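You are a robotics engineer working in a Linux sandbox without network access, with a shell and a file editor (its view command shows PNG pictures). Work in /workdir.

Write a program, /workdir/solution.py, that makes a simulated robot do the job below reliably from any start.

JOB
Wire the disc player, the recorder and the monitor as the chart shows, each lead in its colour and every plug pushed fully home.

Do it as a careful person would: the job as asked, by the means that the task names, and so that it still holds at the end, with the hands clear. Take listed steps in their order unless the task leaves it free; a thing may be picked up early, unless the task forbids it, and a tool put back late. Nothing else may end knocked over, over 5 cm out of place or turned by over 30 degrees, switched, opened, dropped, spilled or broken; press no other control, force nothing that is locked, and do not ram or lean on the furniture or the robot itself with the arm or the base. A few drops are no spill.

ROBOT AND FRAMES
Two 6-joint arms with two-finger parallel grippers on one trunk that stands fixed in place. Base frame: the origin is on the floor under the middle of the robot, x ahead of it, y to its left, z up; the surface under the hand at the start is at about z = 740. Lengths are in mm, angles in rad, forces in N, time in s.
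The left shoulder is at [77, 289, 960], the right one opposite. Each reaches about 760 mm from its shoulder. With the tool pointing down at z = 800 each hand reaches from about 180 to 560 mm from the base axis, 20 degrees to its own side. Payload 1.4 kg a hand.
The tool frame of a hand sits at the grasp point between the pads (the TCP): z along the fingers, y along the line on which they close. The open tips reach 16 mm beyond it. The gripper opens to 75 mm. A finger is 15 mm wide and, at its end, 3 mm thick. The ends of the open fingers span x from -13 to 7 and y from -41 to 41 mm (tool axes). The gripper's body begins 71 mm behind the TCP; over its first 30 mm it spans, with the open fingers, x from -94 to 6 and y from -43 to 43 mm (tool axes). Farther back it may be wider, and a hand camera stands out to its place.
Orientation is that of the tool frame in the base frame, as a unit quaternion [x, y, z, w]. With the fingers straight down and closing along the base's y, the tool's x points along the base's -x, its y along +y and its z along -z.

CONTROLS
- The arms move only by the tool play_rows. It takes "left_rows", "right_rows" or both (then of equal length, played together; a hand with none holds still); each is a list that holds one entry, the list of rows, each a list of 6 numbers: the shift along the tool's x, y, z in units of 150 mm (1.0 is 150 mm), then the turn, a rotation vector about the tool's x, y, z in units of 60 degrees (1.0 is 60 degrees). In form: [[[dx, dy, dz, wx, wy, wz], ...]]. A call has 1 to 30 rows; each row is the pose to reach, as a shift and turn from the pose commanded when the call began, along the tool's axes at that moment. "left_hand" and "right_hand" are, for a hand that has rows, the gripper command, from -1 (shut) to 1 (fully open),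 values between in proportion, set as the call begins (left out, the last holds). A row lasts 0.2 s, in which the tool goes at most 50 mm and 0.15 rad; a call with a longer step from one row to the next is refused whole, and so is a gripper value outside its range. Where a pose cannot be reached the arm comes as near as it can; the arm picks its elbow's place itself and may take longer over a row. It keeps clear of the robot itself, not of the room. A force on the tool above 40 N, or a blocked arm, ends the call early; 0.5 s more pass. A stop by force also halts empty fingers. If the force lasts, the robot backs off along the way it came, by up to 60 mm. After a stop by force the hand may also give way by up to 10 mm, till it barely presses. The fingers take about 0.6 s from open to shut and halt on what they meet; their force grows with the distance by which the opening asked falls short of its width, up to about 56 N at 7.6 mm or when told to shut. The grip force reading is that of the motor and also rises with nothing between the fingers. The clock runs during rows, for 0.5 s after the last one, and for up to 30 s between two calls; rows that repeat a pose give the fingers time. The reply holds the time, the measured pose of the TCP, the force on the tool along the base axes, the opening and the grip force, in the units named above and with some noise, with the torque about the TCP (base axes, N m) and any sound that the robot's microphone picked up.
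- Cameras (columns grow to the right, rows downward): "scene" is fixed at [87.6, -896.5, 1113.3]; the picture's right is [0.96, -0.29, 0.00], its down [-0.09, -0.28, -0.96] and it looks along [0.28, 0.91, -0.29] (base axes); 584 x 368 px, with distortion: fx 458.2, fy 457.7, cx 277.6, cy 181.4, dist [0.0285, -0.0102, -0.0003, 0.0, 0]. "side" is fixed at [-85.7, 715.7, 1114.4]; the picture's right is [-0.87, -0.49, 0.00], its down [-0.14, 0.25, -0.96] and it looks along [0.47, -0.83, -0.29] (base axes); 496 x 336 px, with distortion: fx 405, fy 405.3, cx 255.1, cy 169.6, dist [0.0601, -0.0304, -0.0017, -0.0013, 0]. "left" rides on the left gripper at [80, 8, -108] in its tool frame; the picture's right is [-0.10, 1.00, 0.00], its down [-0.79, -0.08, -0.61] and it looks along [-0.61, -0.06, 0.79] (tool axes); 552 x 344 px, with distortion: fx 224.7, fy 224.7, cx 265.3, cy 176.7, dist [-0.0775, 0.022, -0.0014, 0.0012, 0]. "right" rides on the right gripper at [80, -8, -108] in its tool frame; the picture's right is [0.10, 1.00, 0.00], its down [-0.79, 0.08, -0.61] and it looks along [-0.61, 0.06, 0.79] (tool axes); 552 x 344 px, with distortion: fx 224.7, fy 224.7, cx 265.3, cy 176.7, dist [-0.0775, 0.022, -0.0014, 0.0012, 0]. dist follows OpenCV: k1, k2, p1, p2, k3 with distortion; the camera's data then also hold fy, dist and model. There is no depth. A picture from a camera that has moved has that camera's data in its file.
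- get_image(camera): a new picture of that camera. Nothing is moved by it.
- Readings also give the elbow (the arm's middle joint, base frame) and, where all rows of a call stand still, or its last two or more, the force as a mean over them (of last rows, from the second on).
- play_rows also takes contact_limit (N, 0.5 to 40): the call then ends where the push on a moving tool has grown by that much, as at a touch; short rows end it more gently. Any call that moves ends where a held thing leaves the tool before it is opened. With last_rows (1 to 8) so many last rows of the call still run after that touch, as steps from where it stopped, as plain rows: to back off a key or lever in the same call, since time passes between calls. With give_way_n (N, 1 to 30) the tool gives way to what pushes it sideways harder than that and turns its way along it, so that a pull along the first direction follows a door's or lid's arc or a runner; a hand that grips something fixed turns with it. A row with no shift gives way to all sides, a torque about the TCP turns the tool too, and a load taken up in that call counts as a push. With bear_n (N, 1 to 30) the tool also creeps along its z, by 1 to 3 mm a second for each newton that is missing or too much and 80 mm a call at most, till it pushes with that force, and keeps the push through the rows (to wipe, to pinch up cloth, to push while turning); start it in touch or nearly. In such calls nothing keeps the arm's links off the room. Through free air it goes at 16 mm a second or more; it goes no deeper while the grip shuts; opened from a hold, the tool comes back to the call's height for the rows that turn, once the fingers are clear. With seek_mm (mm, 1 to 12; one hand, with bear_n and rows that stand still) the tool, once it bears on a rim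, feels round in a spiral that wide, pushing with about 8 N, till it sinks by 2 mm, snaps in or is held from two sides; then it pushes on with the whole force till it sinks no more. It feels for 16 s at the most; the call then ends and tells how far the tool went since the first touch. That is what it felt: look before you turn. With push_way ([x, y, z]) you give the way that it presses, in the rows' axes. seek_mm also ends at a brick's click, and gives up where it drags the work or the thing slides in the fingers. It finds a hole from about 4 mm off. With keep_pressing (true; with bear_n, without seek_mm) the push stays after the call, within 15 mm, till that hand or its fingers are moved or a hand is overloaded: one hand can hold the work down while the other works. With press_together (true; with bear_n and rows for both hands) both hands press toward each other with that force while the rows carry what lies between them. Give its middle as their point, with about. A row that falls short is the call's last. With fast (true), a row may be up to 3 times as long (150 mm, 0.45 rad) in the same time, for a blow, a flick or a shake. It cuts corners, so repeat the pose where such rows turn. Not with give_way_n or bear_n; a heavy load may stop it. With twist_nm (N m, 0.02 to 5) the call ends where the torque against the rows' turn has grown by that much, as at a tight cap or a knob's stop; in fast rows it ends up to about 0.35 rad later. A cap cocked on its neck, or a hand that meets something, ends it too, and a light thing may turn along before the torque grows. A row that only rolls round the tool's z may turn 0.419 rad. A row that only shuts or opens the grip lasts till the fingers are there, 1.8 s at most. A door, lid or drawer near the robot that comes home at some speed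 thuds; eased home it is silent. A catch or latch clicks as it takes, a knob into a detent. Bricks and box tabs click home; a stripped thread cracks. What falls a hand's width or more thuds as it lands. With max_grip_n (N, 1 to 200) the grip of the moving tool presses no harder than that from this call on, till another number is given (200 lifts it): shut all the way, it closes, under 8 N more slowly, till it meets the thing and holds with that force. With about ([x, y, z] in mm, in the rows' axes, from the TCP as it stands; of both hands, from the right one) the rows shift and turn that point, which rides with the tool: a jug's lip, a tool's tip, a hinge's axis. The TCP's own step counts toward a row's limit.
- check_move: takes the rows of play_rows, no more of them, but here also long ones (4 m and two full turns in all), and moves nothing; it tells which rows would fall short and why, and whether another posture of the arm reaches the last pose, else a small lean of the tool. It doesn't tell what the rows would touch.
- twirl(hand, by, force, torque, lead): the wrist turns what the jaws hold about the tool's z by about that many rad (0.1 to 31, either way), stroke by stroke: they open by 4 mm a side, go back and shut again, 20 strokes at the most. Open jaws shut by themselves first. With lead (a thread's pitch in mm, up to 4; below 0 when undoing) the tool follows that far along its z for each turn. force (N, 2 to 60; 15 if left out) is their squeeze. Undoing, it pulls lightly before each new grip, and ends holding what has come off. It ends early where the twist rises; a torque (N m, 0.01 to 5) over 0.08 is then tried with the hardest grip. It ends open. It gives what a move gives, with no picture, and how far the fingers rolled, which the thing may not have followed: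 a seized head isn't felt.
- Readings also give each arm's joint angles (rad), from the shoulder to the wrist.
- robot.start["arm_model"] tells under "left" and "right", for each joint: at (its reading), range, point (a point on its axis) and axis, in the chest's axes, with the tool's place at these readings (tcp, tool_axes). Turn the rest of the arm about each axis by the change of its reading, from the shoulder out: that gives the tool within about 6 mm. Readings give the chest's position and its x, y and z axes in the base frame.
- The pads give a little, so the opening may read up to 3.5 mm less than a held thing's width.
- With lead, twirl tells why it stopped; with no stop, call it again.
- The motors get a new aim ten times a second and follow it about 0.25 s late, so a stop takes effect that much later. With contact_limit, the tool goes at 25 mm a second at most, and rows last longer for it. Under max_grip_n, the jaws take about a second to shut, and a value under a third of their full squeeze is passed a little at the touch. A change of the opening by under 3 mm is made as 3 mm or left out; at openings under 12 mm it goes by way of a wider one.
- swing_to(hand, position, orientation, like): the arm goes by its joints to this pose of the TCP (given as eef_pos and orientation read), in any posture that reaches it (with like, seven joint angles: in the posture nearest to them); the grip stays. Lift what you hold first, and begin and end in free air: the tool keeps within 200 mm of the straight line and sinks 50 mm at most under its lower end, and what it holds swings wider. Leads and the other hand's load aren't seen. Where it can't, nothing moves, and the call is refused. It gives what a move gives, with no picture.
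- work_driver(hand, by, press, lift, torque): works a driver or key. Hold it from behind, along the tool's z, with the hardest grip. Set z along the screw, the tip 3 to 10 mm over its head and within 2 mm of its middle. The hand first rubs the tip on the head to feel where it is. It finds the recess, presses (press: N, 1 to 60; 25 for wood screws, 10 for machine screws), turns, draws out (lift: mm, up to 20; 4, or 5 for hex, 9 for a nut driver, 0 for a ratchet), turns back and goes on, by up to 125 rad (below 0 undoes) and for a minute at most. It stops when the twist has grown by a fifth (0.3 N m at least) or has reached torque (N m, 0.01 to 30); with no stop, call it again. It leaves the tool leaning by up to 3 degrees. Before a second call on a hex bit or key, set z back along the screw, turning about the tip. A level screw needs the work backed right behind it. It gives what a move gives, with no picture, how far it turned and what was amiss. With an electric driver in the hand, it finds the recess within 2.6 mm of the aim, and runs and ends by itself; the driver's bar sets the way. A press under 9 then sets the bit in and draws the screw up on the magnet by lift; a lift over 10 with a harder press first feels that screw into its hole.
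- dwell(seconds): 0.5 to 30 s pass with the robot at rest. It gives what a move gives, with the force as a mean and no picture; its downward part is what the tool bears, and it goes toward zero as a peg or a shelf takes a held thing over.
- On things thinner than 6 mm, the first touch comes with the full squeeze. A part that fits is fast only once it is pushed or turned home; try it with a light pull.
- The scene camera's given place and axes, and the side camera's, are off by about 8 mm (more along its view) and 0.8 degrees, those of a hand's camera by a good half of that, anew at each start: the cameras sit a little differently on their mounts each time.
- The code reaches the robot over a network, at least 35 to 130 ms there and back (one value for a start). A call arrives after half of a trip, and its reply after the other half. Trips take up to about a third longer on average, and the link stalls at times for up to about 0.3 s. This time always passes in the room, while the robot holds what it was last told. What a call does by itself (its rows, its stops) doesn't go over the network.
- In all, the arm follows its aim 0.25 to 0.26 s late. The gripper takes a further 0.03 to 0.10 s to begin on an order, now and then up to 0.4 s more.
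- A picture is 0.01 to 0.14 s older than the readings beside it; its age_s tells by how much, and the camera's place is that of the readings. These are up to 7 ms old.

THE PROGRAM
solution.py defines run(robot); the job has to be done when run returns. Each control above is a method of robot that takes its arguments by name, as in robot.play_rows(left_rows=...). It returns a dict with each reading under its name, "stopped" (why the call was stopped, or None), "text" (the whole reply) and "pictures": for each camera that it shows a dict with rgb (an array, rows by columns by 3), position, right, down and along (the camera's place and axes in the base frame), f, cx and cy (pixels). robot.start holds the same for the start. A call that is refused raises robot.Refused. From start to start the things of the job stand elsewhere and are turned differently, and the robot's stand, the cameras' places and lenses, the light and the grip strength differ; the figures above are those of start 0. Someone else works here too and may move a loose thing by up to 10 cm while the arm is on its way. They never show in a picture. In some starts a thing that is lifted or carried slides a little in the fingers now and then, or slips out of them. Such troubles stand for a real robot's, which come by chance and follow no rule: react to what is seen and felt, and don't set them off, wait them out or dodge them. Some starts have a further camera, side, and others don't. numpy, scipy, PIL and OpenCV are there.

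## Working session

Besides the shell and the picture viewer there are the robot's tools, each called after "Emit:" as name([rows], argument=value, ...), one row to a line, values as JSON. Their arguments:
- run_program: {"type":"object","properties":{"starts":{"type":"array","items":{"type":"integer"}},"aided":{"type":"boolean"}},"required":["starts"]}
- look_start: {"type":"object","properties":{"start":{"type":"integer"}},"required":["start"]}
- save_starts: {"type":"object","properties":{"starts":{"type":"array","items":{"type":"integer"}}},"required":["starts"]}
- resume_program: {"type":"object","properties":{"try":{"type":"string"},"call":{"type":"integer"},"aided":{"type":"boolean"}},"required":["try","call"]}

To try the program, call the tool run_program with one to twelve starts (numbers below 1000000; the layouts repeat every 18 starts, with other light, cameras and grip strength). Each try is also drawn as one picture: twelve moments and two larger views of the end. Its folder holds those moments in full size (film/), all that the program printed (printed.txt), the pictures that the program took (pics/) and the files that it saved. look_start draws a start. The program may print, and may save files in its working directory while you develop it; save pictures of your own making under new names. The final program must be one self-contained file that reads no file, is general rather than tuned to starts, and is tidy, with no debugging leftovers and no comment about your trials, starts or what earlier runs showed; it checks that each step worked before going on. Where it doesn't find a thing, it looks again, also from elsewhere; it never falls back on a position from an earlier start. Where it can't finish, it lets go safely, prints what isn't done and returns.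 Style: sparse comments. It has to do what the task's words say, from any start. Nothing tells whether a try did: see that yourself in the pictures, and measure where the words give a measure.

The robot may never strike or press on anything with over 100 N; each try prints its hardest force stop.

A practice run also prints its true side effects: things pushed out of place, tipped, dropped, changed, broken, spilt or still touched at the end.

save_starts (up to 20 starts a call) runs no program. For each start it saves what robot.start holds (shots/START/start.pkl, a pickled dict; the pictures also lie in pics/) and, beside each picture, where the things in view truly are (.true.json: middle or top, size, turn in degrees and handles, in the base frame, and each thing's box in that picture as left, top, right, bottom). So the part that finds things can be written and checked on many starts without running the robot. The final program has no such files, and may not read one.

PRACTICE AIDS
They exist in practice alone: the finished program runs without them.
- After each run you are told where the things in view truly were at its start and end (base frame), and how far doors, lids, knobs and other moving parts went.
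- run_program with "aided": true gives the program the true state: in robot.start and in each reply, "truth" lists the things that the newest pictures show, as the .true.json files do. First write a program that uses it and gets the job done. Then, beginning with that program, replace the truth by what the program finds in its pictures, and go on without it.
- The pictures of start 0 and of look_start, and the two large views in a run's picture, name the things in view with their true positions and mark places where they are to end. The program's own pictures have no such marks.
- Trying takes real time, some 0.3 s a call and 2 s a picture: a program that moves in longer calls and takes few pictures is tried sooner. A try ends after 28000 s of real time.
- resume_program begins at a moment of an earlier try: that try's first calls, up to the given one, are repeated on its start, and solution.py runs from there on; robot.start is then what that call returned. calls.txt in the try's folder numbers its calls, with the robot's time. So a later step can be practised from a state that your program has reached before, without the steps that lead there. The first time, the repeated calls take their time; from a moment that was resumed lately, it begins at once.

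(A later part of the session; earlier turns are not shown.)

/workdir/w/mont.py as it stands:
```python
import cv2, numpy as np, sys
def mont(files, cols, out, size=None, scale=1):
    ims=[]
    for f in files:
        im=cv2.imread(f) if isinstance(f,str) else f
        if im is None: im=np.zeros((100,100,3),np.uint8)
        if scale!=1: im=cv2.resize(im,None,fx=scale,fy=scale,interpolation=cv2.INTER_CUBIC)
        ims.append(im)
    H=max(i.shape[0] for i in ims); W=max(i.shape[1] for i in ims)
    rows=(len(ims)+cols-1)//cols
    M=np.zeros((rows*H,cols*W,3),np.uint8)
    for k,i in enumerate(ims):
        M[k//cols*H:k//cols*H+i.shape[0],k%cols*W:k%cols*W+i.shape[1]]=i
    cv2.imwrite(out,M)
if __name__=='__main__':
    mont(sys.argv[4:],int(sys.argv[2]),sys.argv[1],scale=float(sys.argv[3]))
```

View /workdir/w/a.png

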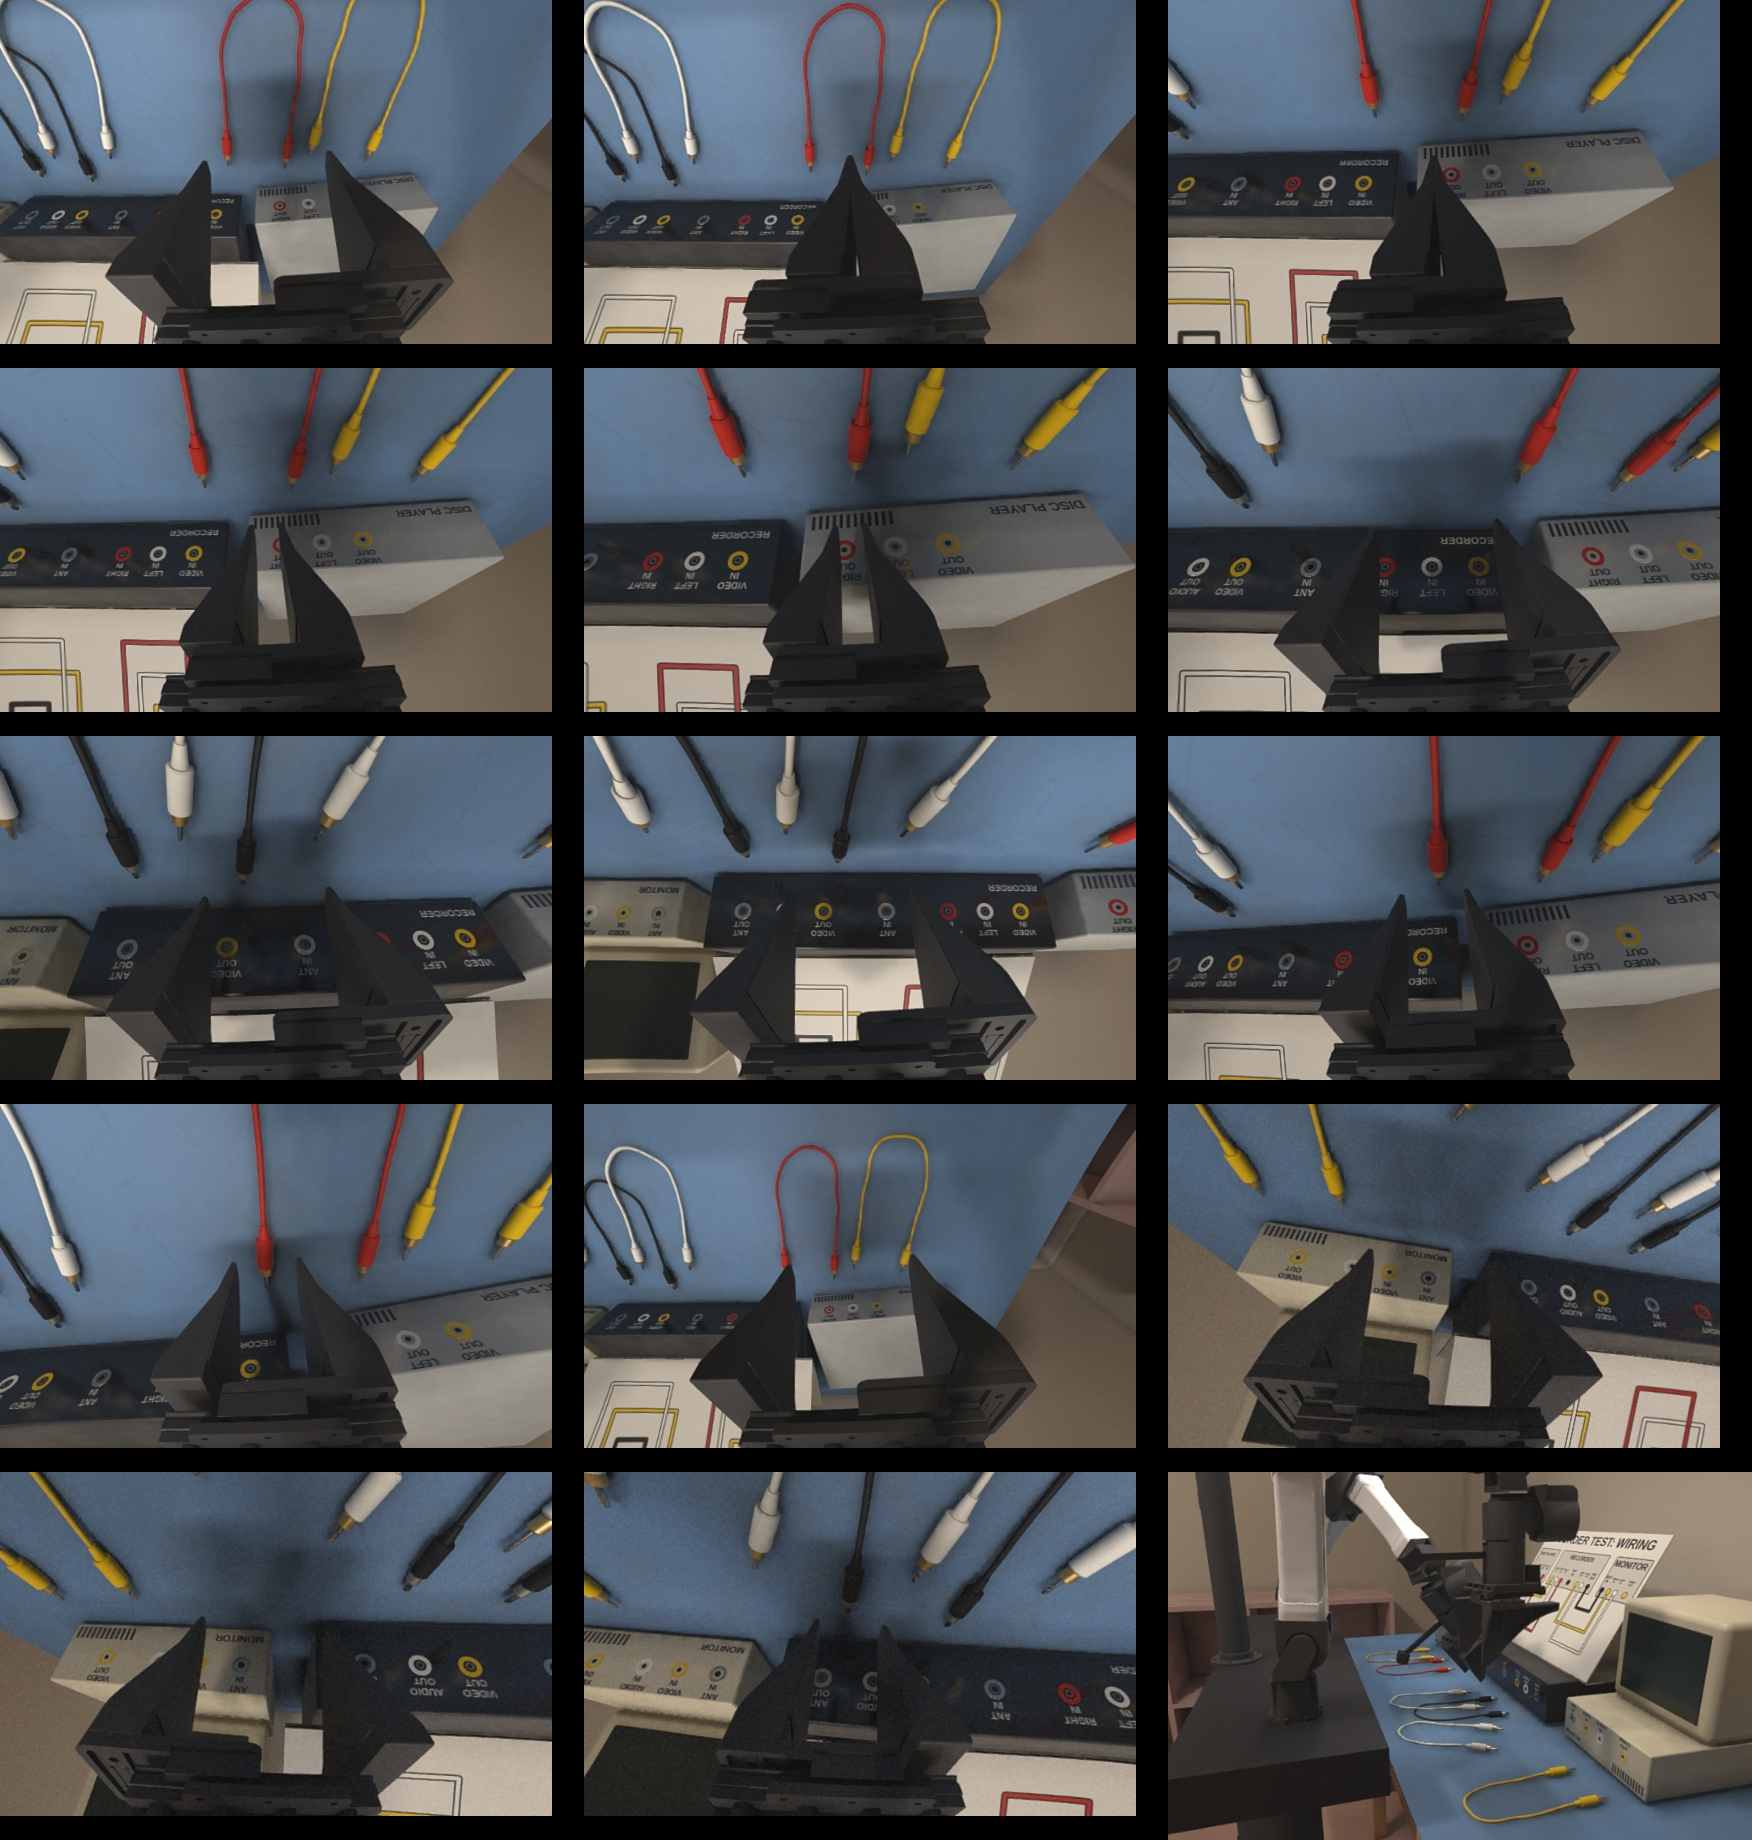

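View /workdir/w/b.png

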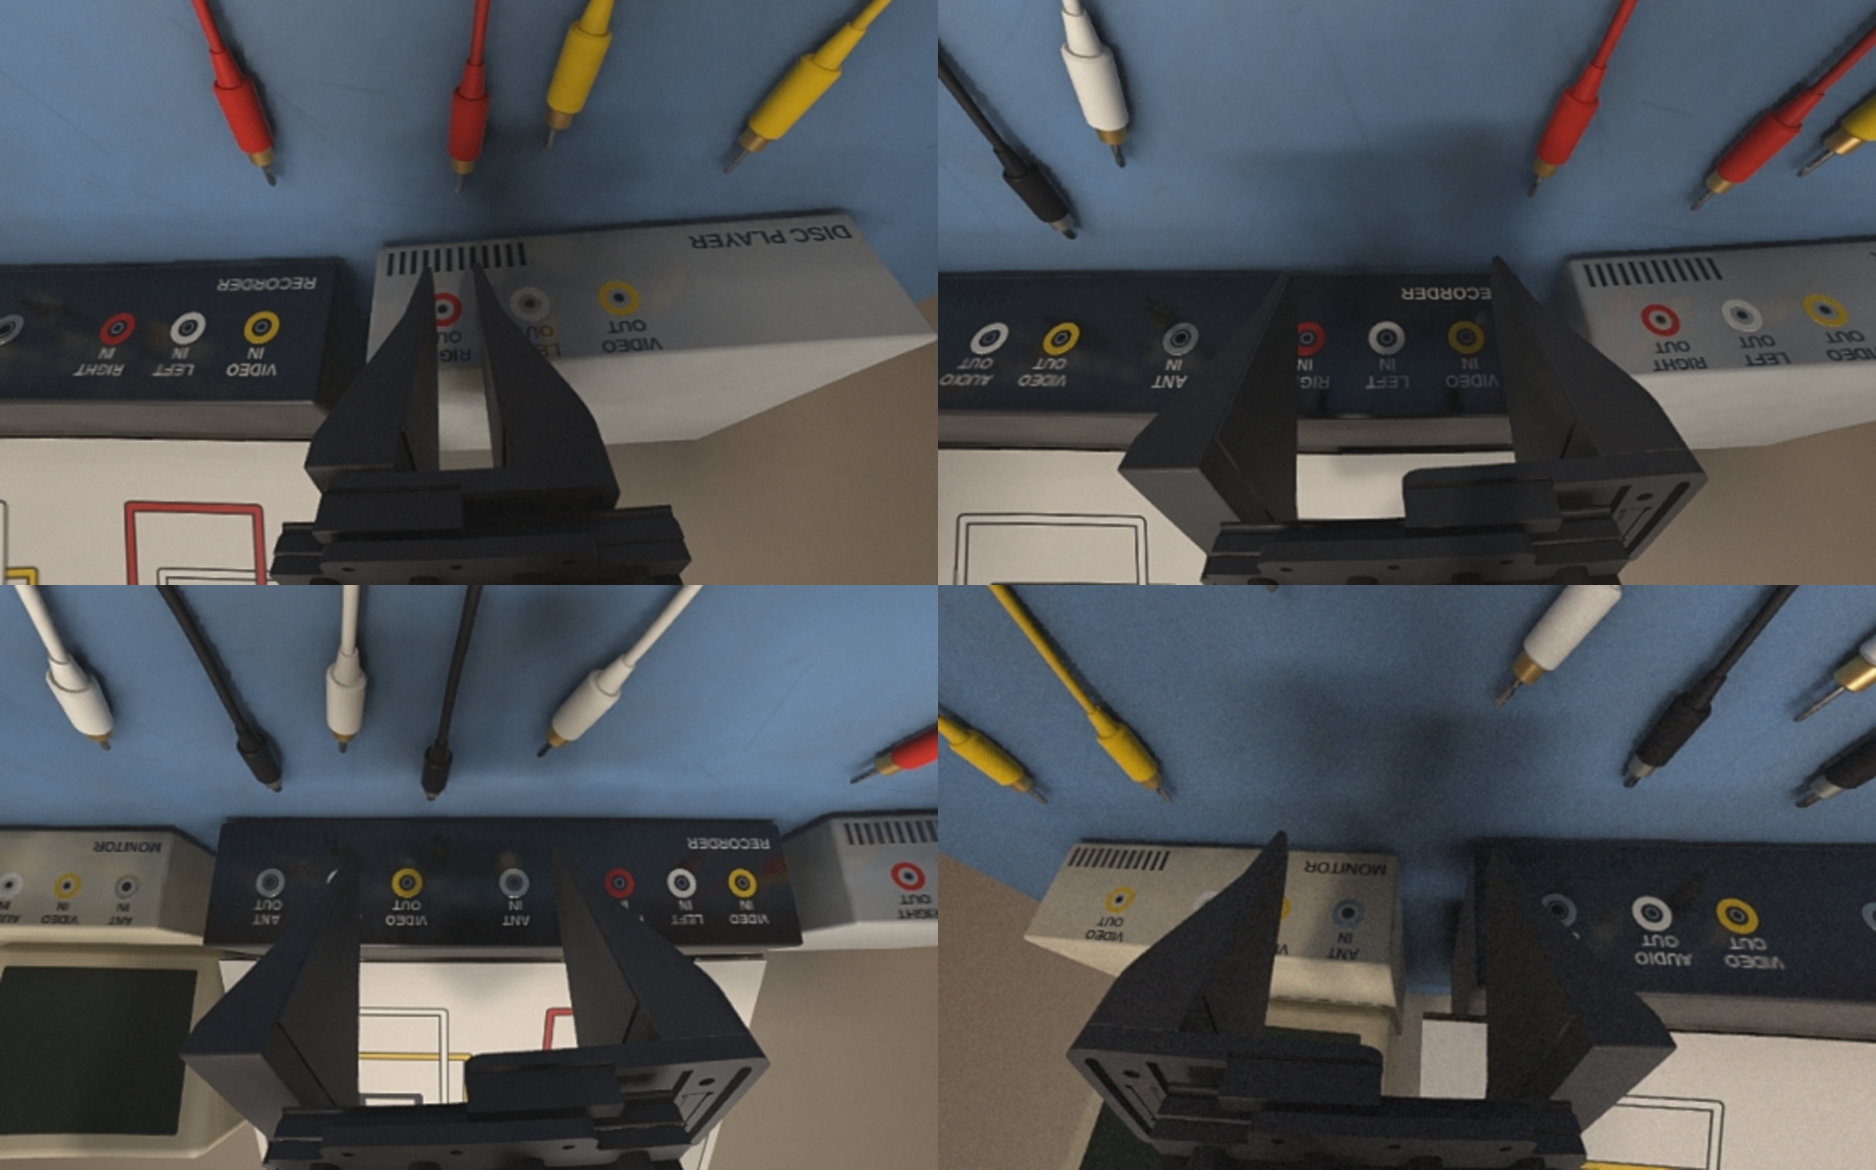

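```bash
cd /workdir; cat > w/kin.py <<'E'
import numpy as np
from scipy.spatial.transform import Rotation as Rot
J=[0,1,3,4,5,6]
def expm(w): return Rot.from_rotvec(w).as_matrix()
def logm(R): return Rot.from_matrix(R).as_rotvec()
class Kin:
    def __init__(s,start,h):
        m=start['arm_model'][h]; c=np.array(start['chest position']); A=np.array(start['chest axes']).T
        s.at=np.array(m['at'])[J]; s.rng=np.array(m['range'])[J]
        s.pt=np.array(m['point'])[J]@A.T+c; s.ax=np.array(m['axis'])[J]@A.T; s.ax/=np.linalg.norm(s.ax,axis=1)[:,None]
        s.p0=A@m['tcp']+c; s.R0=Rot.from_matrix(A@np.array(m['tool_axes']).T).as_matrix()
    def fk(s,q,jac=False):
        R=np.eye(3);t=np.zeros(3);P=[];A=[]
        for i in range(6):
            P.append(R@s.pt[i]+t);A.append(R@s.ax[i])
            E=expm(s.ax[i]*(q[i]-s.at[i]))
            t=t+R@(s.pt[i]-E@s.pt[i]);R=R@E
        p=R@s.p0+t;R=R@s.R0
        if not jac: return p,R
        P=np.array(P);A=np.array(A)
        return p,R,np.vstack([np.cross(A,p-P).T,A.T]),P,A
    def ik(s,p,R,q):
        q=np.array(q,float)
        for _ in range(30):
            p1,R1,Jm,_,_=s.fk(q,True)
            e=np.r_[p-p1,200*logm(R@R1.T)];Jm[3:]*=200
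            dq=np.linalg.solve(Jm.T@Jm+1*np.eye(6),Jm.T@e)
            q+=dq*min(1,.4/max(1e-9,abs(dq).max()))
            if abs(dq).max()<1e-6:break
        return q
E
python3 - <<'E'
import sys;sys.path.insert(0,'/workdir/w')
from kin import *
import pickle
np.set_printoptions(precision=2,suppress=True,linewidth=200)
st=pickle.load(open('/workdir/shots/0/start.pkl','rb'))
log=pickle.load(open('/workdir/runs/002_start0/log.pkl','rb'))
print(log[0][2]['text'],log[0][2]['taken'])
for c,l,r in log:
    if c not in('left','right'):continue
    k=Kin(st,c);q=np.array(l[c+'_joint angles'])[J]
    p,R=k.fk(q);Rm=Rot.from_quat(l[c+'_orientation']).as_matrix()
    P=r['pictures'][c];Rc=np.array([P['right'],P['down'],P['along']]).T
    print(c,q,p-l[c+'_eef_pos'],np.degrees(logm(R@Rm.T)),Rm.T@(P['position']-l[c+'_eef_pos']),np.degrees(logm(Rm.T@Rc)),l[c+'_width'])
for s in range(18):
    st=pickle.load(open(f'/workdir/shots/{s}/start.pkl','rb'))
    for c in('left','right'):
        l=st;Rm=Rot.from_quat(l[c+'_orientation']).as_matrix()
        P=st['pictures'][c];Rc=np.array([P['right'],P['down'],P['along']]).T
        print(s,c,Rm.T@(P['position']-l[c+'_eef_pos']),np.degrees(logm(Rm.T@Rc)),P['f'],P['fy'],P['cx'],P['cy'],P['dist']*100,P['rgb'].shape,np.array(st['arm_model'][c]['point'][0]))
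E
```

```text
taken 
left [0.31 0.26 1.85 1.01 1.57 0.29] [-0.3  -0.05  0.01] [ 0.01  0.05 -0.  ] [  79.98    8.18 -107.19] [-28.47 -31.6   91.83] 75.1
left [0.31 0.26 1.85 1.03 1.57 0.3 ] [-0.2  -0.02  0.1 ] [-0.03  0.02  0.06] [  80.96    7.46 -108.09] [-28.37 -31.13  91.6 ] 0.0
left [0.3  0.33 2.06 0.4  1.67 0.28] [ 0.09  0.15 -0.21] [-0.11 -0.03 -0.1 ] [  79.8     8.53 -106.76] [-28.64 -31.72  91.89] 0.0
left [0.3  0.33 2.07 0.39 1.68 0.27] [0.03 0.37 0.14] [ 0.09 -0.06  0.02] [  80.69    7.92 -108.12] [-28.37 -31.28  91.85] 15.1
left [0.21 0.5  1.95 0.35 1.65 0.2 ] [-0.1  -0.01  0.37] [-0.02 -0.08 -0.05] [  78.91    7.79 -107.6 ] [-28.48 -31.92  91.77] 15.1
left [0.54 0.68 1.64 0.52 1.75 0.52] [0.48 0.06 0.42] [-0.01  0.02  0.08] [  81.58    7.09 -108.58] [-28.46 -30.65  91.74] 74.5
left [0.78 1.06 0.94 0.91 1.82 0.76] [-0.04 -0.21  0.45] [-0.06 -0.08 -0.08] [  81.04    8.43 -107.37] [-28.5  -31.3   91.87] 74.5
left [0.91 0.75 1.53 0.43 2.06 0.81] [-0.32 -0.33  0.49] [ 0.01 -0.01 -0.01] [  77.84    5.33 -107.76] [-28.78 -32.2   90.99] 74.5
left [0.43 0.52 1.98 0.3  1.67 0.3 ] [-0.25  0.09 -0.29] [ 0.11  0.02 -0.05] [  81.18    9.12 -108.5 ] [-27.99 -31.28  92.28] 37.5
left [0.38 0.78 1.51 0.9  1.56 0.28] [-0.14 -0.16 -0.05] [0.01 0.03 0.02] [  80.54    7.89 -108.04] [-28.33 -31.2   91.85] 37.5
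left [0.17 0.08 1.87 1.22 1.57 0.17] [-0.4  -0.43 -0.3 ] [-0.08  0.07 -0.11] [  81.42    8.34 -108.34] [-28.26 -31.4   91.98] 74.5
right [0.06 0.28 2.13 0.34 1.6  0.06] [-0.5  -0.24 -0.23] [-0.02  0.06  0.05] [  79.3    -8.27 -106.71] [-30.76 -28.1   81.09] 75.1
right [0.15 0.46 2.01 0.32 1.69 0.33] [-0.08  0.7  -0.23] [ 0.09 -0.01  0.01] [  79.68   -7.37 -107.67] [-30.59 -27.92  81.34] 75.1
right [0.41 0.57 1.88 0.4  1.75 0.53] [-0.23 -0.47 -0.38] [-0.03  0.13 -0.08] [  80.38   -8.47 -108.26] [-30.28 -27.7   81.09] 38.1
right [0.17 0.07 1.87 1.23 1.57 0.16] [0.37 0.   0.05] [-0.03 -0.04  0.06] [  80.54   -8.83 -108.43] [-30.48 -27.41  80.94] 75.1
0 left [  80.67    7.67 -107.56] [-28.5  -31.48  91.71] 224.7 224.7 265.3 176.7 [-7.75  2.2  -0.14  0.12  0.  ] (344, 552, 3) [ 60.  300.  -40.9]
0 right [  80.17   -8.17 -107.51] [-30.6  -27.76  81.18] 224.7 224.7 265.3 176.7 [-7.75  2.2  -0.14  0.12  0.  ] (344, 552, 3) [  60.  -300.   -40.9]
1 left [  80.4     7.76 -107.8 ] [-28.4  -31.32  91.79] 224.7 224.7 265.3 176.7 [-7.75  2.2  -0.14  0.12  0.  ] (344, 552, 3) [ 60.  300.  -40.9]
1 right [  80.3    -8.03 -107.57] [-30.52 -27.71  81.18] 224.7 224.7 265.3 176.7 [-7.75  2.2  -0.14  0.12  0.  ] (344, 552, 3) [  60.  -300.   -40.9]
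2 left [  79.16    8.08 -107.75] [-28.44 -31.48  91.85] 224.7 224.7 265.3 176.7 [-7.75  2.2  -0.14  0.12  0.  ] (344, 552, 3) [ 60.  300.  -40.9]
2 right [  79.47   -7.53 -107.79] [-30.63 -27.71  81.19] 224.7 224.7 265.3 176.7 [-7.75  2.2  -0.14  0.12  0.  ] (344, 552, 3) [  60.  -300.   -40.9]
3 left [  79.95    7.29 -107.56] [-28.51 -31.34  91.73] 224.7 224.7 265.3 176.7 [-7.75  2.2  -0.14  0.12  0.  ] (344, 552, 3) [ 60.  300.  -40.9]
3 right [  80.01   -8.32 -107.63] [-30.59 -27.77  80.98] 224.7 224.7 265.3 176.7 [-7.75  2.2  -0.14  0.12  0.  ] (344, 552, 3) [  60.  -300.   -40.9]
4 left [  79.22    7.42 -107.93] [-28.48 -31.28  91.71] 224.7 224.7 265.3 176.7 [-7.75  2.2  -0.14  0.12  0.  ] (344, 552, 3) [ 60.  300.  -40.9]
4 right [  79.41   -7.78 -107.77] [-30.54 -27.69  81.1 ] 224.7 224.7 265.3 176.7 [-7.75  2.2  -0.14  0.12  0.  ] (344, 552, 3) [  60.  -300.   -40.9]
5 left [  80.6     7.55 -107.5 ] [-28.46 -31.36  91.82] 224.7 224.7 265.3 176.7 [-7.75  2.2  -0.14  0.12  0.  ] (344, 552, 3) [ 60.  300.  -40.9]
5 right [  80.01   -8.35 -107.51] [-30.44 -27.67  81.14] 224.7 224.7 265.3 176.7 [-7.75  2.2  -0.14  0.12  0.  ] (344, 552, 3) [  60.  -300.   -40.9]
6 left [  81.44    8.33 -106.47] [-28.45 -31.51  91.73] 224.7 224.7 265.3 176.7 [-7.75  2.2  -0.14  0.12  0.  ] (344, 552, 3) [ 60.  300.  -40.9]
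6 right [  80.07   -7.58 -107.79] [-30.47 -27.8   81.16] 224.7 224.7 265.3 176.7 [-7.75  2.2  -0.14  0.12  0.  ] (344, 552, 3) [  60.  -300.   -40.9]
7 left [  80.43    7.56 -107.42] [-28.44 -31.42  91.87] 224.7 224.7 265.3 176.7 [-7.75  2.2  -0.14  0.12  0.  ] (344, 552, 3) [ 60.  300.  -40.9]
7 right [  79.62   -8.32 -107.29] [-30.65 -27.76  81.16] 224.7 224.7 265.3 176.7 [-7.75  2.2  -0.14  0.12  0.  ] (344, 552, 3) [  60.  -300.   -40.9]
8 left [  79.2     8.49 -108.01] [-28.42 -31.29  91.77] 224.7 224.7 265.3 176.7 [-7.75  2.2  -0.14  0.12  0.  ] (344, 552, 3) [ 60.  300.  -40.9]
8 right [  80.01   -7.24 -107.37] [-30.51 -27.67  81.05] 224.7 224.7 265.3 176.7 [-7.75  2.2  -0.14  0.12  0.  ] (344, 552, 3) [  60.  -300.   -40.9]
9 left [  80.57    7.88 -107.69] [-28.51 -31.49  91.79] 224.7 224.7 265.3 176.7 [-7.75  2.2  -0.14  0.12  0.  ] (344, 552, 3) [ 60.  300.  -40.9]
9 right [  79.94   -8.41 -107.44] [-30.69 -27.81  81.12] 224.7 224.7 265.3 176.7 [-7.75  2.2  -0.14  0.12  0.  ] (344, 552, 3) [  60.  -300.   -40.9]
10 left [  78.92    7.77 -107.68] [-28.4  -31.27  91.8 ] 224.7 224.7 265.3 176.7 [-7.75  2.2  -0.14  0.12  0.  ] (344, 552, 3) [ 60.  300.  -40.9]
10 right [  79.59   -7.66 -107.65] [-30.59 -27.76  81.12] 224.7 224.7 265.3 176.7 [-7.75  2.2  -0.14  0.12  0.  ] (344, 552, 3) [  60.  -300.   -40.9]
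11 left [  81.79    7.89 -106.63] [-28.4  -31.36  91.74] 224.7 224.7 265.3 176.7 [-7.75  2.2  -0.14  0.12  0.  ] (344, 552, 3) [ 60.  300.  -40.9]
11 right [  79.96   -8.08 -107.74] [-30.45 -27.71  80.98] 224.7 224.7 265.3 176.7 [-7.75  2.2  -0.14  0.12  0.  ] (344, 552, 3) [  60.  -300.   -40.9]
12 left [  79.82    7.1  -107.74] [-28.44 -31.4   91.82] 224.7 224.7 265.3 176.7 [-7.75  2.2  -0.14  0.12  0.  ] (344, 552, 3) [ 60.  300.  -40.9]
12 right [  79.4    -8.4  -107.61] [-30.53 -27.7   81.17] 224.7 224.7 265.3 176.7 [-7.75  2.2  -0.14  0.12  0.  ] (344, 552, 3) [  60.  -300.   -40.9]
13 left [  80.32    8.14 -107.71] [-28.39 -31.36  91.79] 224.7 224.7 265.3 176.7 [-7.75  2.2  -0.14  0.12  0.  ] (344, 552, 3) [ 60.  300.  -40.9]
13 right [  80.18   -7.99 -107.67] [-30.55 -27.7   81.03] 224.7 224.7 265.3 176.7 [-7.75  2.2  -0.14  0.12  0.  ] (344, 552, 3) [  60.  -300.   -40.9]
14 left [  80.42    8.02 -107.61] [-28.34 -31.4   91.86] 224.7 224.7 265.3 176.7 [-7.75  2.2  -0.14  0.12  0.  ] (344, 552, 3) [ 60.  300.  -40.9]
14 right [  79.94   -8.24 -107.61] [-30.51 -27.72  81.1 ] 224.7 224.7 265.3 176.7 [-7.75  2.2  -0.14  0.12  0.  ] (344, 552, 3) [  60.  -300.   -40.9]
15 left [  80.34    8.23 -107.77] [-28.51 -31.41  91.74] 224.7 224.7 265.3 176.7 [-7.75  2.2  -0.14  0.12  0.  ] (344, 552, 3) [ 60.  300.  -40.9]
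15 right [  80.42   -7.68 -107.51] [-30.57 -27.86  81.09] 224.7 224.7 265.3 176.7 [-7.75  2.2  -0.14  0.12  0.  ] (344, 552, 3) [  60.  -300.   -40.9]
16 left [  79.03    7.15 -107.95] [-28.51 -31.28  91.79] 224.7 224.7 265.3 176.7 [-7.75  2.2  -0.14  0.12  0.  ] (344, 552, 3) [ 60.  300.  -40.9]
16 right [  79.24   -8.09 -107.49] [-30.6  -27.68  81.1 ] 224.7 224.7 265.3 176.7 [-7.75  2.2  -0.14  0.12  0.  ] (344, 552, 3) [  60.  -300.   -40.9]
17 left [  80.01    8.67 -107.43] [-28.41 -31.43  91.71] 224.7 224.7 265.3 176.7 [-7.75  2.2  -0.14  0.12  0.  ] (344, 552, 3) [ 60.  300.  -40.9]
17 right [  80.3    -7.56 -107.54] [-30.53 -27.63  81.03] 224.7 224.7 265.3 176.7 [-7.75  2.2  -0.14  0.12  0.  ] (344, 552, 3) [  60.  -300.   -40.9]
```

```bash
cd /workdir; cat > w/lib.py <<'E'
import sys, time, pickle
sys.path.insert(0,'/workdir/w')
from kin import *
np.set_printoptions(precision=2,suppress=True,linewidth=200)
def pose(yaw, pitch, roll=0):
    return Rot.from_euler('ZYX', [yaw,-pitch,roll], degrees=True).as_matrix() @ np.diag([-1., 1., -1.])
class Arm:
    def __init__(s,robot,h,log,start=None):
        s.r=robot;s.h=h;s.k=Kin(start or robot.start,h);s.last=robot.start;s.log=log
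        s.sync()
    @property
    def q(s): return np.array(s.last[s.h+'_joint angles'])[J]
    def cur(s): return np.array(s.last[s.h+'_eef_pos'],float),Rot.from_quat(s.last[s.h+'_orientation']).as_matrix()
    def sync(s): s.p,s.R=s.k.fk(s.q)
    def qc(s): return s.k.ik(s.p,s.R,s.q)
    def play(s,poses,grip=None,**kw):
        rows=[list(map(float,np.r_[s.R.T@(p-s.p)/150,logm(s.R.T@R)/(np.pi/3)])) for p,R in poses]
        a={s.h+'_rows':[rows]}
        if grip is not None:a[s.h+'_hand']=grip
        s.last=s.r.play_rows(**a,**kw)
        s.p,s.R=poses[-1]
        s.log.append(('move',s.h,dict(qc=s.qc(),q=s.q,last=s.last,kw=kw)))
        return s.last
    def line(s,p,R,step=35.,hold=0):
        p=np.array(p,float);w=logm(s.R.T@R)
        n=int(max(1,np.ceil(np.linalg.norm(p-s.p)/step),np.ceil(np.linalg.norm(w)/.12*35/step)))
        P=[(s.p+(p-s.p)*t,s.R@expm(w*t)) for t in np.arange(1,n+1)/n]
        return P+P[-1:]*hold
    def move(s,p,R,grip=None,step=35.,hold=1,**kw):
        return s.play(s.line(p,R,step,hold),grip,**kw)
    def look(s,c=None,tag=''):
        r=s.r.get_image(camera=c or s.h)
        s.log.append(('look',c or s.h,dict(pic=r['pictures'][c or s.h],q=s.q,qc=s.qc(),last=s.last,truth=r.get('truth'),tag=tag)))
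        return r['pictures'][c or s.h]
E
cat > solution.py <<'E'
import sys
sys.path.insert(0,'/workdir/w')
from lib import *
def run(robot):
    log=[]
    L=Arm(robot,'left',log);R=Arm(robot,'right',log)
    R.move([300,-400,950],pose(0,0))
    a=L
    a.move([400,60,830],pose(0,30),1)
    q0=a.qc()
    for j in range(6):
        amp=[.02,.02,.02,.06,.06,.06][j]
        for f in [.5,1,1.5,1,.5,0,-.5,-1,-1.5,-1,-.5,0]:
            q=q0.copy();q[j]+=f*amp
            a.play([a.k.fk(q)]*2)
            print(j,f,(a.q-q0)*1000,a.last['left_wrist_force'],a.last['left_moment'])
            if f in (1.5,0,-1.5): a.look(tag=f'stair {j} {f}')
    for p,y,t in [([400,250,830],0,30),([400,300,800],10,40),([400,200,800],-15,40),([430,250,800],20,30),([430,100,800],0,30),([380,100,800],20,40),([380,0,800],0,45),([380,-50,800],-20,40),([420,-100,800],-10,30),([400,-150,830],-30,30),([330,0,880],0,20),([330,200,880],0,20)]:
        a.move(p,pose(y,t));print(p,(a.q-a.qc())*1000);a.look()
    a.move([300,400,950],pose(0,0))
    a=R
    for p,y,t in [([400,-300,830],0,30),([400,-350,800],-20,40),([400,-250,800],10,40),([430,-300,800],-20,30),([430,-100,800],0,30),([380,-100,800],-20,40),([380,0,800],0,45),([380,50,800],20,40),([420,100,800],10,30),([400,150,830],30,30),([330,0,880],0,20),([330,-200,880],0,20)]:
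        a.move(p,pose(y,t));print(p,(a.q-a.qc())*1000);a.look()
    pickle.dump(log,open('log.pkl','wb'))
E
```

```text
(no output)
```

Emit:
run_program(starts=[0], aided=true)

```text
start 0: the program ran to its end; ended at 131 s after 147 calls; force stops 0; side effects: none; picture: runs/003_start0/film.png
truly, at the start (base frame, mm): yellow lead middle [302.0, 311.0, 743.0]; yellow plug middle [411.0, 338.0, 746.0], turned -97.0 degrees; yellow plug middle [401.0, 259.0, 746.0], turned -97.0 degrees; white lead middle [298.0, -35.0, 744.0]; white plug middle [397.0, -16.0, 746.0], turned -108.0 degrees; white plug middle [394.0, -103.0, 746.0], turned -107.0 degrees; red lead middle [313.0, 193.0, 743.0]; red plug middle [421.0, 224.0, 746.0], turned -95.0 degrees; red plug middle [414.0, 144.0, 746.0], turned -95.0 degrees; black lead middle [336.0, -97.0, 743.0]; black plug middle [440.0, -71.0, 746.0], turned -98.0 degrees; black plug middle [429.0, -151.0, 746.0], turned -98.0 degrees; yellow lead middle [332.0, -415.0, 743.0]; yellow plug middle [437.0, -374.0, 746.0], turned -90.0 degrees; yellow plug middle [437.0, -454.0, 746.0], turned -90.0 degrees; white lead middle [283.0, -183.0, 743.0]
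truly, at the end (base frame, mm): yellow lead middle [302.0, 311.0, 743.0]; yellow plug middle [411.0, 338.0, 746.0], turned -97.0 degrees; yellow plug middle [401.0, 259.0, 746.0], turned -97.0 degrees; white lead middle [298.0, -35.0, 744.0]; white plug middle [397.0, -16.0, 746.0], turned -108.0 degrees; white plug middle [394.0, -103.0, 746.0], turned -107.0 degrees; red lead middle [313.0, 193.0, 743.0]; red plug middle [421.0, 224.0, 746.0], turned -95.0 degrees; red plug middle [414.0, 144.0, 746.0], turned -95.0 degrees; black lead middle [336.0, -97.0, 743.0]; black plug middle [440.0, -71.0, 746.0], turned -98.0 degrees; black plug middle [429.0, -151.0, 746.0], turned -98.0 degrees; yellow lead middle [332.0, -415.0, 743.0]; yellow plug middle [437.0, -374.0, 746.0], turned -90.0 degrees; yellow plug middle [437.0, -454.0, 746.0], turned -90.0 degrees; white lead middle [283.0, -183.0, 743.0]
 -0.67   0.78  -4.89  -7.4  -15.7   -0.52] [0.3, 0.5, 0.5] [-0.08, -0.01, -0.07]
5 0.5 [ -0.67   0.78  -4.89  -7.4  -10.7   21.48] [0.3, 0.8, -0.5] [-0.01, -0.02, -0.05]
5 1 [-0.67  0.78 -4.89 -7.4  -8.7  51.48] [2.3, -0.6, 1.0] [-0.06, 0.03, -0.09]
5 1.5 [-1.67  0.78 -4.89 -7.4  -6.7  84.48] [0.8, 0.7, -0.3] [0.0, -0.02, -0.03]
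5 1 [-0.67  0.78 -4.89 -7.4  -6.7  74.48] [0.5, -1.5, 0.4] [-0.06, -0.01, 0.01]
5 0.5 [-1.67  0.78 -4.89 -7.4  -6.7  40.48] [-0.4, 0.8, -0.3] [-0.1, 0.01, 0.05]
5 0 [-0.67  0.78 -4.89 -7.4  -6.7   9.48] [0.4, -0.5, -0.2] [-0.07, -0.03, 0.03]
5 -0.5 [ -0.67   0.78  -4.89  -7.4   -6.7  -14.52] [0.2, 0.4, 0.2] [-0.08, 0.0, 0.01]
5 -1 [ -1.67   0.78  -4.89  -7.4   -6.7  -48.52] [-0.5, -0.2, 1.0] [-0.07, -0.02, 0.03]
5 -1.5 [ -0.67   0.78  -4.89  -7.4   -6.7  -81.52] [0.6, -0.6, -0.4] [-0.06, -0.01, 0.0]
5 -1 [ -0.67   0.78  -4.89  -7.4   -6.7  -70.52] [0.5, -0.3, 1.5] [-0.02, 0.02, -0.05]
5 -0.5 [ -0.67   0.78  -2.89  -7.4   -6.7  -41.52] [0.3, -0.2, 0.4] [-0.05, -0.01, -0.03]
5 0 [-0.67  0.78 -2.89 -7.4  -6.7  -9.52] [0.8, 0.2, 1.0] [0.0, 0.03, -0.04]
[400, 250, 830] [ 8.36 14.32 -4.64 11.19 17.68 16.49]
[400, 300, 800] [  8.88 -15.58  -9.4   32.3  -12.59  -4.94]
[400, 200, 800] [-4.05 -7.04 14.85  4.46 13.75 14.85]
[430, 250, 800] [ 12.29 -14.44  23.39 -24.18 -11.34  -8.19]
[430, 100, 800] [  0.62 -17.35  30.28 -30.53  -8.81   4.6 ]
[380, 100, 800] [ -5.99  23.37  -0.99 -12.85 -24.19 -21.64]
[380, 0, 800] [ -2.97 -16.56  19.38  17.55  -1.54  21.94]
[380, -50, 800] [ -6.36 -20.89  21.44  -3.17  15.84  18.4 ]
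[420, -100, 800] [  8.18 -22.38  20.45 -29.67  13.92 -10.94]
[400, -150, 830] [ -1.06 -22.93  16.89 -18.98  11.63  19.8 ]
[330, 0, 880] [  9.03  27.93 -22.29  -9.97 -10.57 -12.15]
[330, 200, 880] [14.94  9.64 -0.68 12.06 15.92 25.62]
[400, -300, 830] [ -7.17  -5.73 -21.8   38.48 -13.82 -16.23]
[400, -350, 800] [  5.54  -8.52  -7.02  17.56 -16.19 -17.16]
[400, -250, 800] [-7.42 -7.46  6.87 13.76  7.47 15.59]
[430, -300, 800] [  4.83 -21.16  18.52 -17.61 -12.92 -15.69]
[430, -100, 800] [  3.27 -28.52  22.7  -11.87 -13.91  -7.81]
[380, -100, 800] [ -2.51  22.11  -8.5  -13.4  -16.32 -19.28]
[380, 0, 800] [ -7.3  -16.88  20.    12.07  -3.66  11.53]
[380, 50, 800] [ -6.58 -21.23  15.13   1.41  14.78  18.12]
[420, 100, 800] [  5.95 -24.82  30.14 -40.    11.89 -14.24]
[400, 150, 830] [ -2.2  -24.55  17.93 -18.44   9.62  16.58]
[330, 0, 880] [ -0.29  25.6  -17.76 -14.27 -12.59 -23.56]
[330, -200, 880] [ 0.48 12.58 -8.29 18.66 12.82 18.09]
```

```bash
cd /workdir; head -62 runs/003_start0/printed.txt
```

```text
0 0.5 [ -3.67 -15.22  -7.89  13.6  -13.7   -6.52] [0.4, -0.2, 2.3] [0.02, 0.07, -0.04]
0 1 [  8.33 -15.22  -7.89  13.6  -13.7   -6.52] [0.3, 0.7, 2.1] [0.04, 0.07, -0.06]
0 1.5 [ 20.33 -15.22  -7.89  13.6  -13.7   -6.52] [-0.5, 0.0, 2.3] [0.02, 0.05, -0.04]
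0 1 [ 19.33 -15.22  -7.89  13.6  -13.7   -6.52] [-0.4, 1.5, 2.1] [0.01, 0.03, 0.02]
0 0.5 [ 15.33 -15.22  -7.89  13.6  -13.7   -6.52] [-1.4, -0.5, 1.2] [0.01, 0.07, -0.07]
0 0 [  8.33 -15.22  -7.89   8.6  -11.7   -6.52] [1.4, -1.3, 0.9] [0.02, 0.06, -0.01]
0 -0.5 [ -3.67 -13.22  -7.89   6.6  -11.7   -6.52] [0.2, -0.4, 2.8] [-0.01, 0.06, -0.03]
0 -1 [-12.67 -13.22  -5.89   6.6  -11.7   -6.52] [-0.8, -1.0, 2.1] [0.01, 0.09, -0.07]
0 -1.5 [-24.67 -13.22  -5.89   6.6  -11.7   -6.52] [0.5, 0.1, 1.6] [0.03, 0.04, -0.06]
0 -1 [-21.67 -13.22  -5.89   6.6  -11.7   -4.52] [-0.1, 1.4, 2.4] [0.02, 0.06, -0.07]
0 -0.5 [-17.67 -13.22  -5.89   6.6  -11.7   -4.52] [-1.4, 0.8, 1.8] [0.0, 0.0, -0.06]
0 0 [-10.67 -13.22  -5.89   6.6  -11.7   -4.52] [-0.8, 1.1, 2.2] [-0.01, 0.05, -0.01]
1 0.5 [ -7.67  -5.22  -5.89   8.6  -11.7   -4.52] [-1.3, 2.2, 2.3] [-0.01, 0.04, -0.07]
1 1 [ -5.67   3.78  -5.89   8.6  -11.7   -4.52] [-0.2, 1.8, 1.2] [-0.02, 0.09, -0.07]
1 1.5 [ -5.67   8.78  -5.89   8.6  -11.7   -4.52] [-0.2, 1.7, 2.6] [-0.04, 0.06, -0.04]
1 1 [ -5.67   8.78  -5.89   8.6  -11.7   -4.52] [-0.2, -0.1, 0.8] [-0.03, 0.03, -0.02]
1 0.5 [ -5.67   7.78  -5.89   6.6  -11.7   -4.52] [0.8, 0.1, 0.5] [-0.03, 0.06, -0.03]
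1 0 [ -5.67   7.78  -5.89   6.6  -10.7   -4.52] [1.6, 0.4, 0.0] [-0.03, 0.06, -0.08]
1 -0.5 [ -5.67   7.78  -5.89   6.6  -10.7   -4.52] [2.1, -0.2, -0.3] [-0.04, 0.03, -0.05]
1 -1 [ -5.67   7.78  -5.89   6.6  -10.7   -4.52] [2.1, 0.2, -0.9] [0.02, 0.05, -0.04]
1 -1.5 [ -5.67  -1.22  -4.89   6.6  -10.7   -0.52] [2.8, -1.5, -1.8] [-0.03, 0.03, -0.03]
1 -1 [ -5.67  -1.22  -4.89   6.6  -10.7   -0.52] [3.4, -2.6, -1.0] [0.0, 0.04, -0.04]
1 -0.5 [ -5.67  -1.22  -4.89   6.6  -10.7   -0.52] [3.6, -2.0, 0.9] [0.03, 0.08, -0.03]
1 0 [ -3.67   0.78  -4.89   4.6  -10.7   -0.52] [1.4, -1.7, 1.1] [-0.01, 0.12, -0.03]
2 0.5 [ -3.67   0.78  -4.89   4.6  -10.7   -0.52] [2.1, -1.1, 0.9] [-0.02, 0.04, -0.02]
2 1 [ -3.67   0.78   6.11   4.6  -10.7   -2.52] [1.5, -1.1, 1.2] [-0.01, 0.05, -0.04]
2 1.5 [ -3.67   0.78  18.11   2.6  -10.7   -2.52] [0.7, -0.5, 0.7] [-0.04, 0.03, -0.03]
2 1 [ -3.67   0.78  18.11   2.6  -10.7   -2.52] [-0.7, 1.8, 0.2] [0.0, 0.05, -0.03]
2 0.5 [ -3.67   0.78  18.11   2.6  -10.7   -0.52] [0.5, 0.5, 0.1] [-0.01, 0.09, 0.0]
2 0 [ -3.67   0.78  15.11   2.6  -10.7   -0.52] [-1.7, 2.4, -1.8] [-0.03, 0.05, -0.01]
2 -0.5 [ -3.67   0.78   4.11   2.6  -10.7   -0.52] [-1.9, 2.7, -1.0] [-0.04, 0.0, -0.02]
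2 -1 [ -3.67   0.78  -5.89   2.6  -10.7   -0.52] [-2.5, 3.2, -2.0] [-0.04, 0.03, -0.05]
2 -1.5 [ -3.67   0.78 -14.89   2.6  -10.7   -0.52] [-2.5, 2.4, -1.3] [-0.04, 0.03, -0.04]
2 -1 [ -3.67   0.78 -14.89   2.6  -10.7   -0.52] [-1.8, 0.8, -1.0] [0.0, 0.02, -0.01]
2 -0.5 [ -1.67   0.78 -14.89   2.6  -10.7   -0.52] [-0.3, 0.7, -0.1] [-0.05, 0.0, -0.07]
2 0 [ -1.67   0.78 -12.89   2.6  -10.7   -0.52] [2.1, -1.5, 1.1] [-0.04, 0.02, 0.01]
3 0.5 [ -1.67   0.78  -7.89  15.6  -10.7   -2.52] [1.6, -0.7, 0.8] [-0.07, -0.01, -0.02]
3 1 [ -1.67   0.78  -7.89  44.6  -10.7   -2.52] [1.5, -0.8, -0.1] [-0.05, 0.03, 0.0]
3 1.5 [ -1.67   0.78  -7.89  72.6  -10.7   -2.52] [0.9, 0.2, -0.1] [-0.06, 0.0, 0.02]
3 1 [-1.67  0.78 -7.89 74.6  -6.7  -2.52] [-1.3, 1.1, 1.0] [-0.02, 0.06, -0.02]
3 0.5 [-1.67  0.78 -7.89 44.6  -6.7  -0.52] [1.4, -0.6, 1.0] [-0.01, 0.11, 0.0]
3 0 [-1.67  0.78 -7.89 16.6  -6.7  -0.52] [1.2, 0.5, 0.0] [0.0, 0.1, 0.0]
3 -0.5 [-1.67  0.78 -7.89 -7.4  -6.7  -0.52] [-0.1, 1.6, 1.0] [0.01, 0.04, -0.01]
3 -1 [ -1.67   0.78  -7.89 -42.4   -6.7   -0.52] [-0.2, -0.2, 0.7] [0.06, 0.11, -0.05]
3 -1.5 [ -1.67   0.78  -7.89 -67.4   -6.7    0.48] [-0.8, 0.0, 0.2] [0.06, 0.08, -0.01]
3 -1 [ -1.67   0.78  -7.89 -67.4   -6.7   -0.52] [1.2, -1.0, 0.6] [0.0, 0.02, -0.02]
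3 -0.5 [ -1.67   0.78  -5.89 -51.4   -6.7   -0.52] [2.1, -1.0, -0.2] [-0.02, -0.04, 0.0]
3 0 [ -1.67   0.78  -5.89 -16.4   -6.7   -0.52] [2.4, -1.3, 0.4] [-0.09, 0.0, -0.04]
4 0.5 [ -1.67   0.78  -5.89 -14.4   12.3   -0.52] [2.2, -1.1, 0.4] [-0.05, -0.01, -0.05]
4 1 [-1.67  0.78 -5.89 -7.4  42.3  -0.52] [0.3, -0.5, -0.5] [-0.05, -0.01, -0.01]
4 1.5 [-1.67  0.78 -5.89 -7.4  73.3  -0.52] [1.2, -0.2, -0.2] [-0.08, 0.0, -0.04]
4 1 [-1.67  0.78 -5.89 -9.4  71.3  -0.52] [3.2, -1.9, 1.0] [-0.01, -0.05, 0.04]
4 0.5 [-1.67  0.78 -5.89 -9.4  47.3  -0.52] [1.1, -0.4, 1.2] [0.0, -0.06, 0.01]
4 0 [-1.67  0.78 -4.89 -9.4  12.3  -0.52] [1.1, -0.4, 0.9] [0.06, -0.04, 0.01]
4 -0.5 [ -0.67   0.78  -4.89  -9.4  -13.7   -0.52] [1.2, -0.4, 0.5] [0.01, -0.07, 0.02]
4 -1 [ -1.67   0.78  -4.89  -9.4  -48.7   -0.52] [0.9, -0.3, -0.2] [0.03, -0.06, 0.01]
4 -1.5 [ -0.67   0.78  -4.89  -9.4  -74.7   -0.52] [-0.2, -0.7, 0.5] [0.02, -0.07, 0.01]
4 -1 [ -1.67   0.78  -4.89  -9.4  -72.7   -0.52] [1.0, -0.1, 0.3] [-0.07, -0.01, -0.02]
4 -0.5 [ -1.67   0.78  -4.89  -9.4  -44.7   -0.52] [0.6, 0.2, 0.3] [-0.07, 0.05, -0.04]
4 0 [ -0.67   0.78  -4.89  -7.4  -15.7   -0.52] [0.3, 0.5, 0.5] [-0.08, -0.01, -0.07]
5 0.5 [ -0.67   0.78  -4.89  -7.4  -10.7   21.48] [0.3, 0.8, -0.5] [-0.01, -0.02, -0.05]
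5 1 [-0.67  0.78 -4.89 -7.4  -8.7  51.48] [2.3, -0.6, 1.0] [-0.06, 0.03, -0.09]
```

```bash
cd /workdir; python3 - <<'E'
import sys;sys.path.insert(0,'w')
import pickle,cv2,numpy as np
from mont import mont
log=pickle.load(open('runs/003_start0/log.pkl','rb'))
L=[l for l in log if l[0]=='look']
print(len(L))
ims=[]
for i,l in enumerate(L):
    if l[2]['tag']:continue
    im=np.ascontiguousarray(l[2]['pic']['rgb'][::-1,::-1,::-1]);cv2.putText(im,str(i),(5,20),0,.7,(0,255,0),2);ims.append(im)
mont(ims[:12],3,'w/a.png');mont(ims[12:],3,'w/b.png')
E
```

```text
48
```

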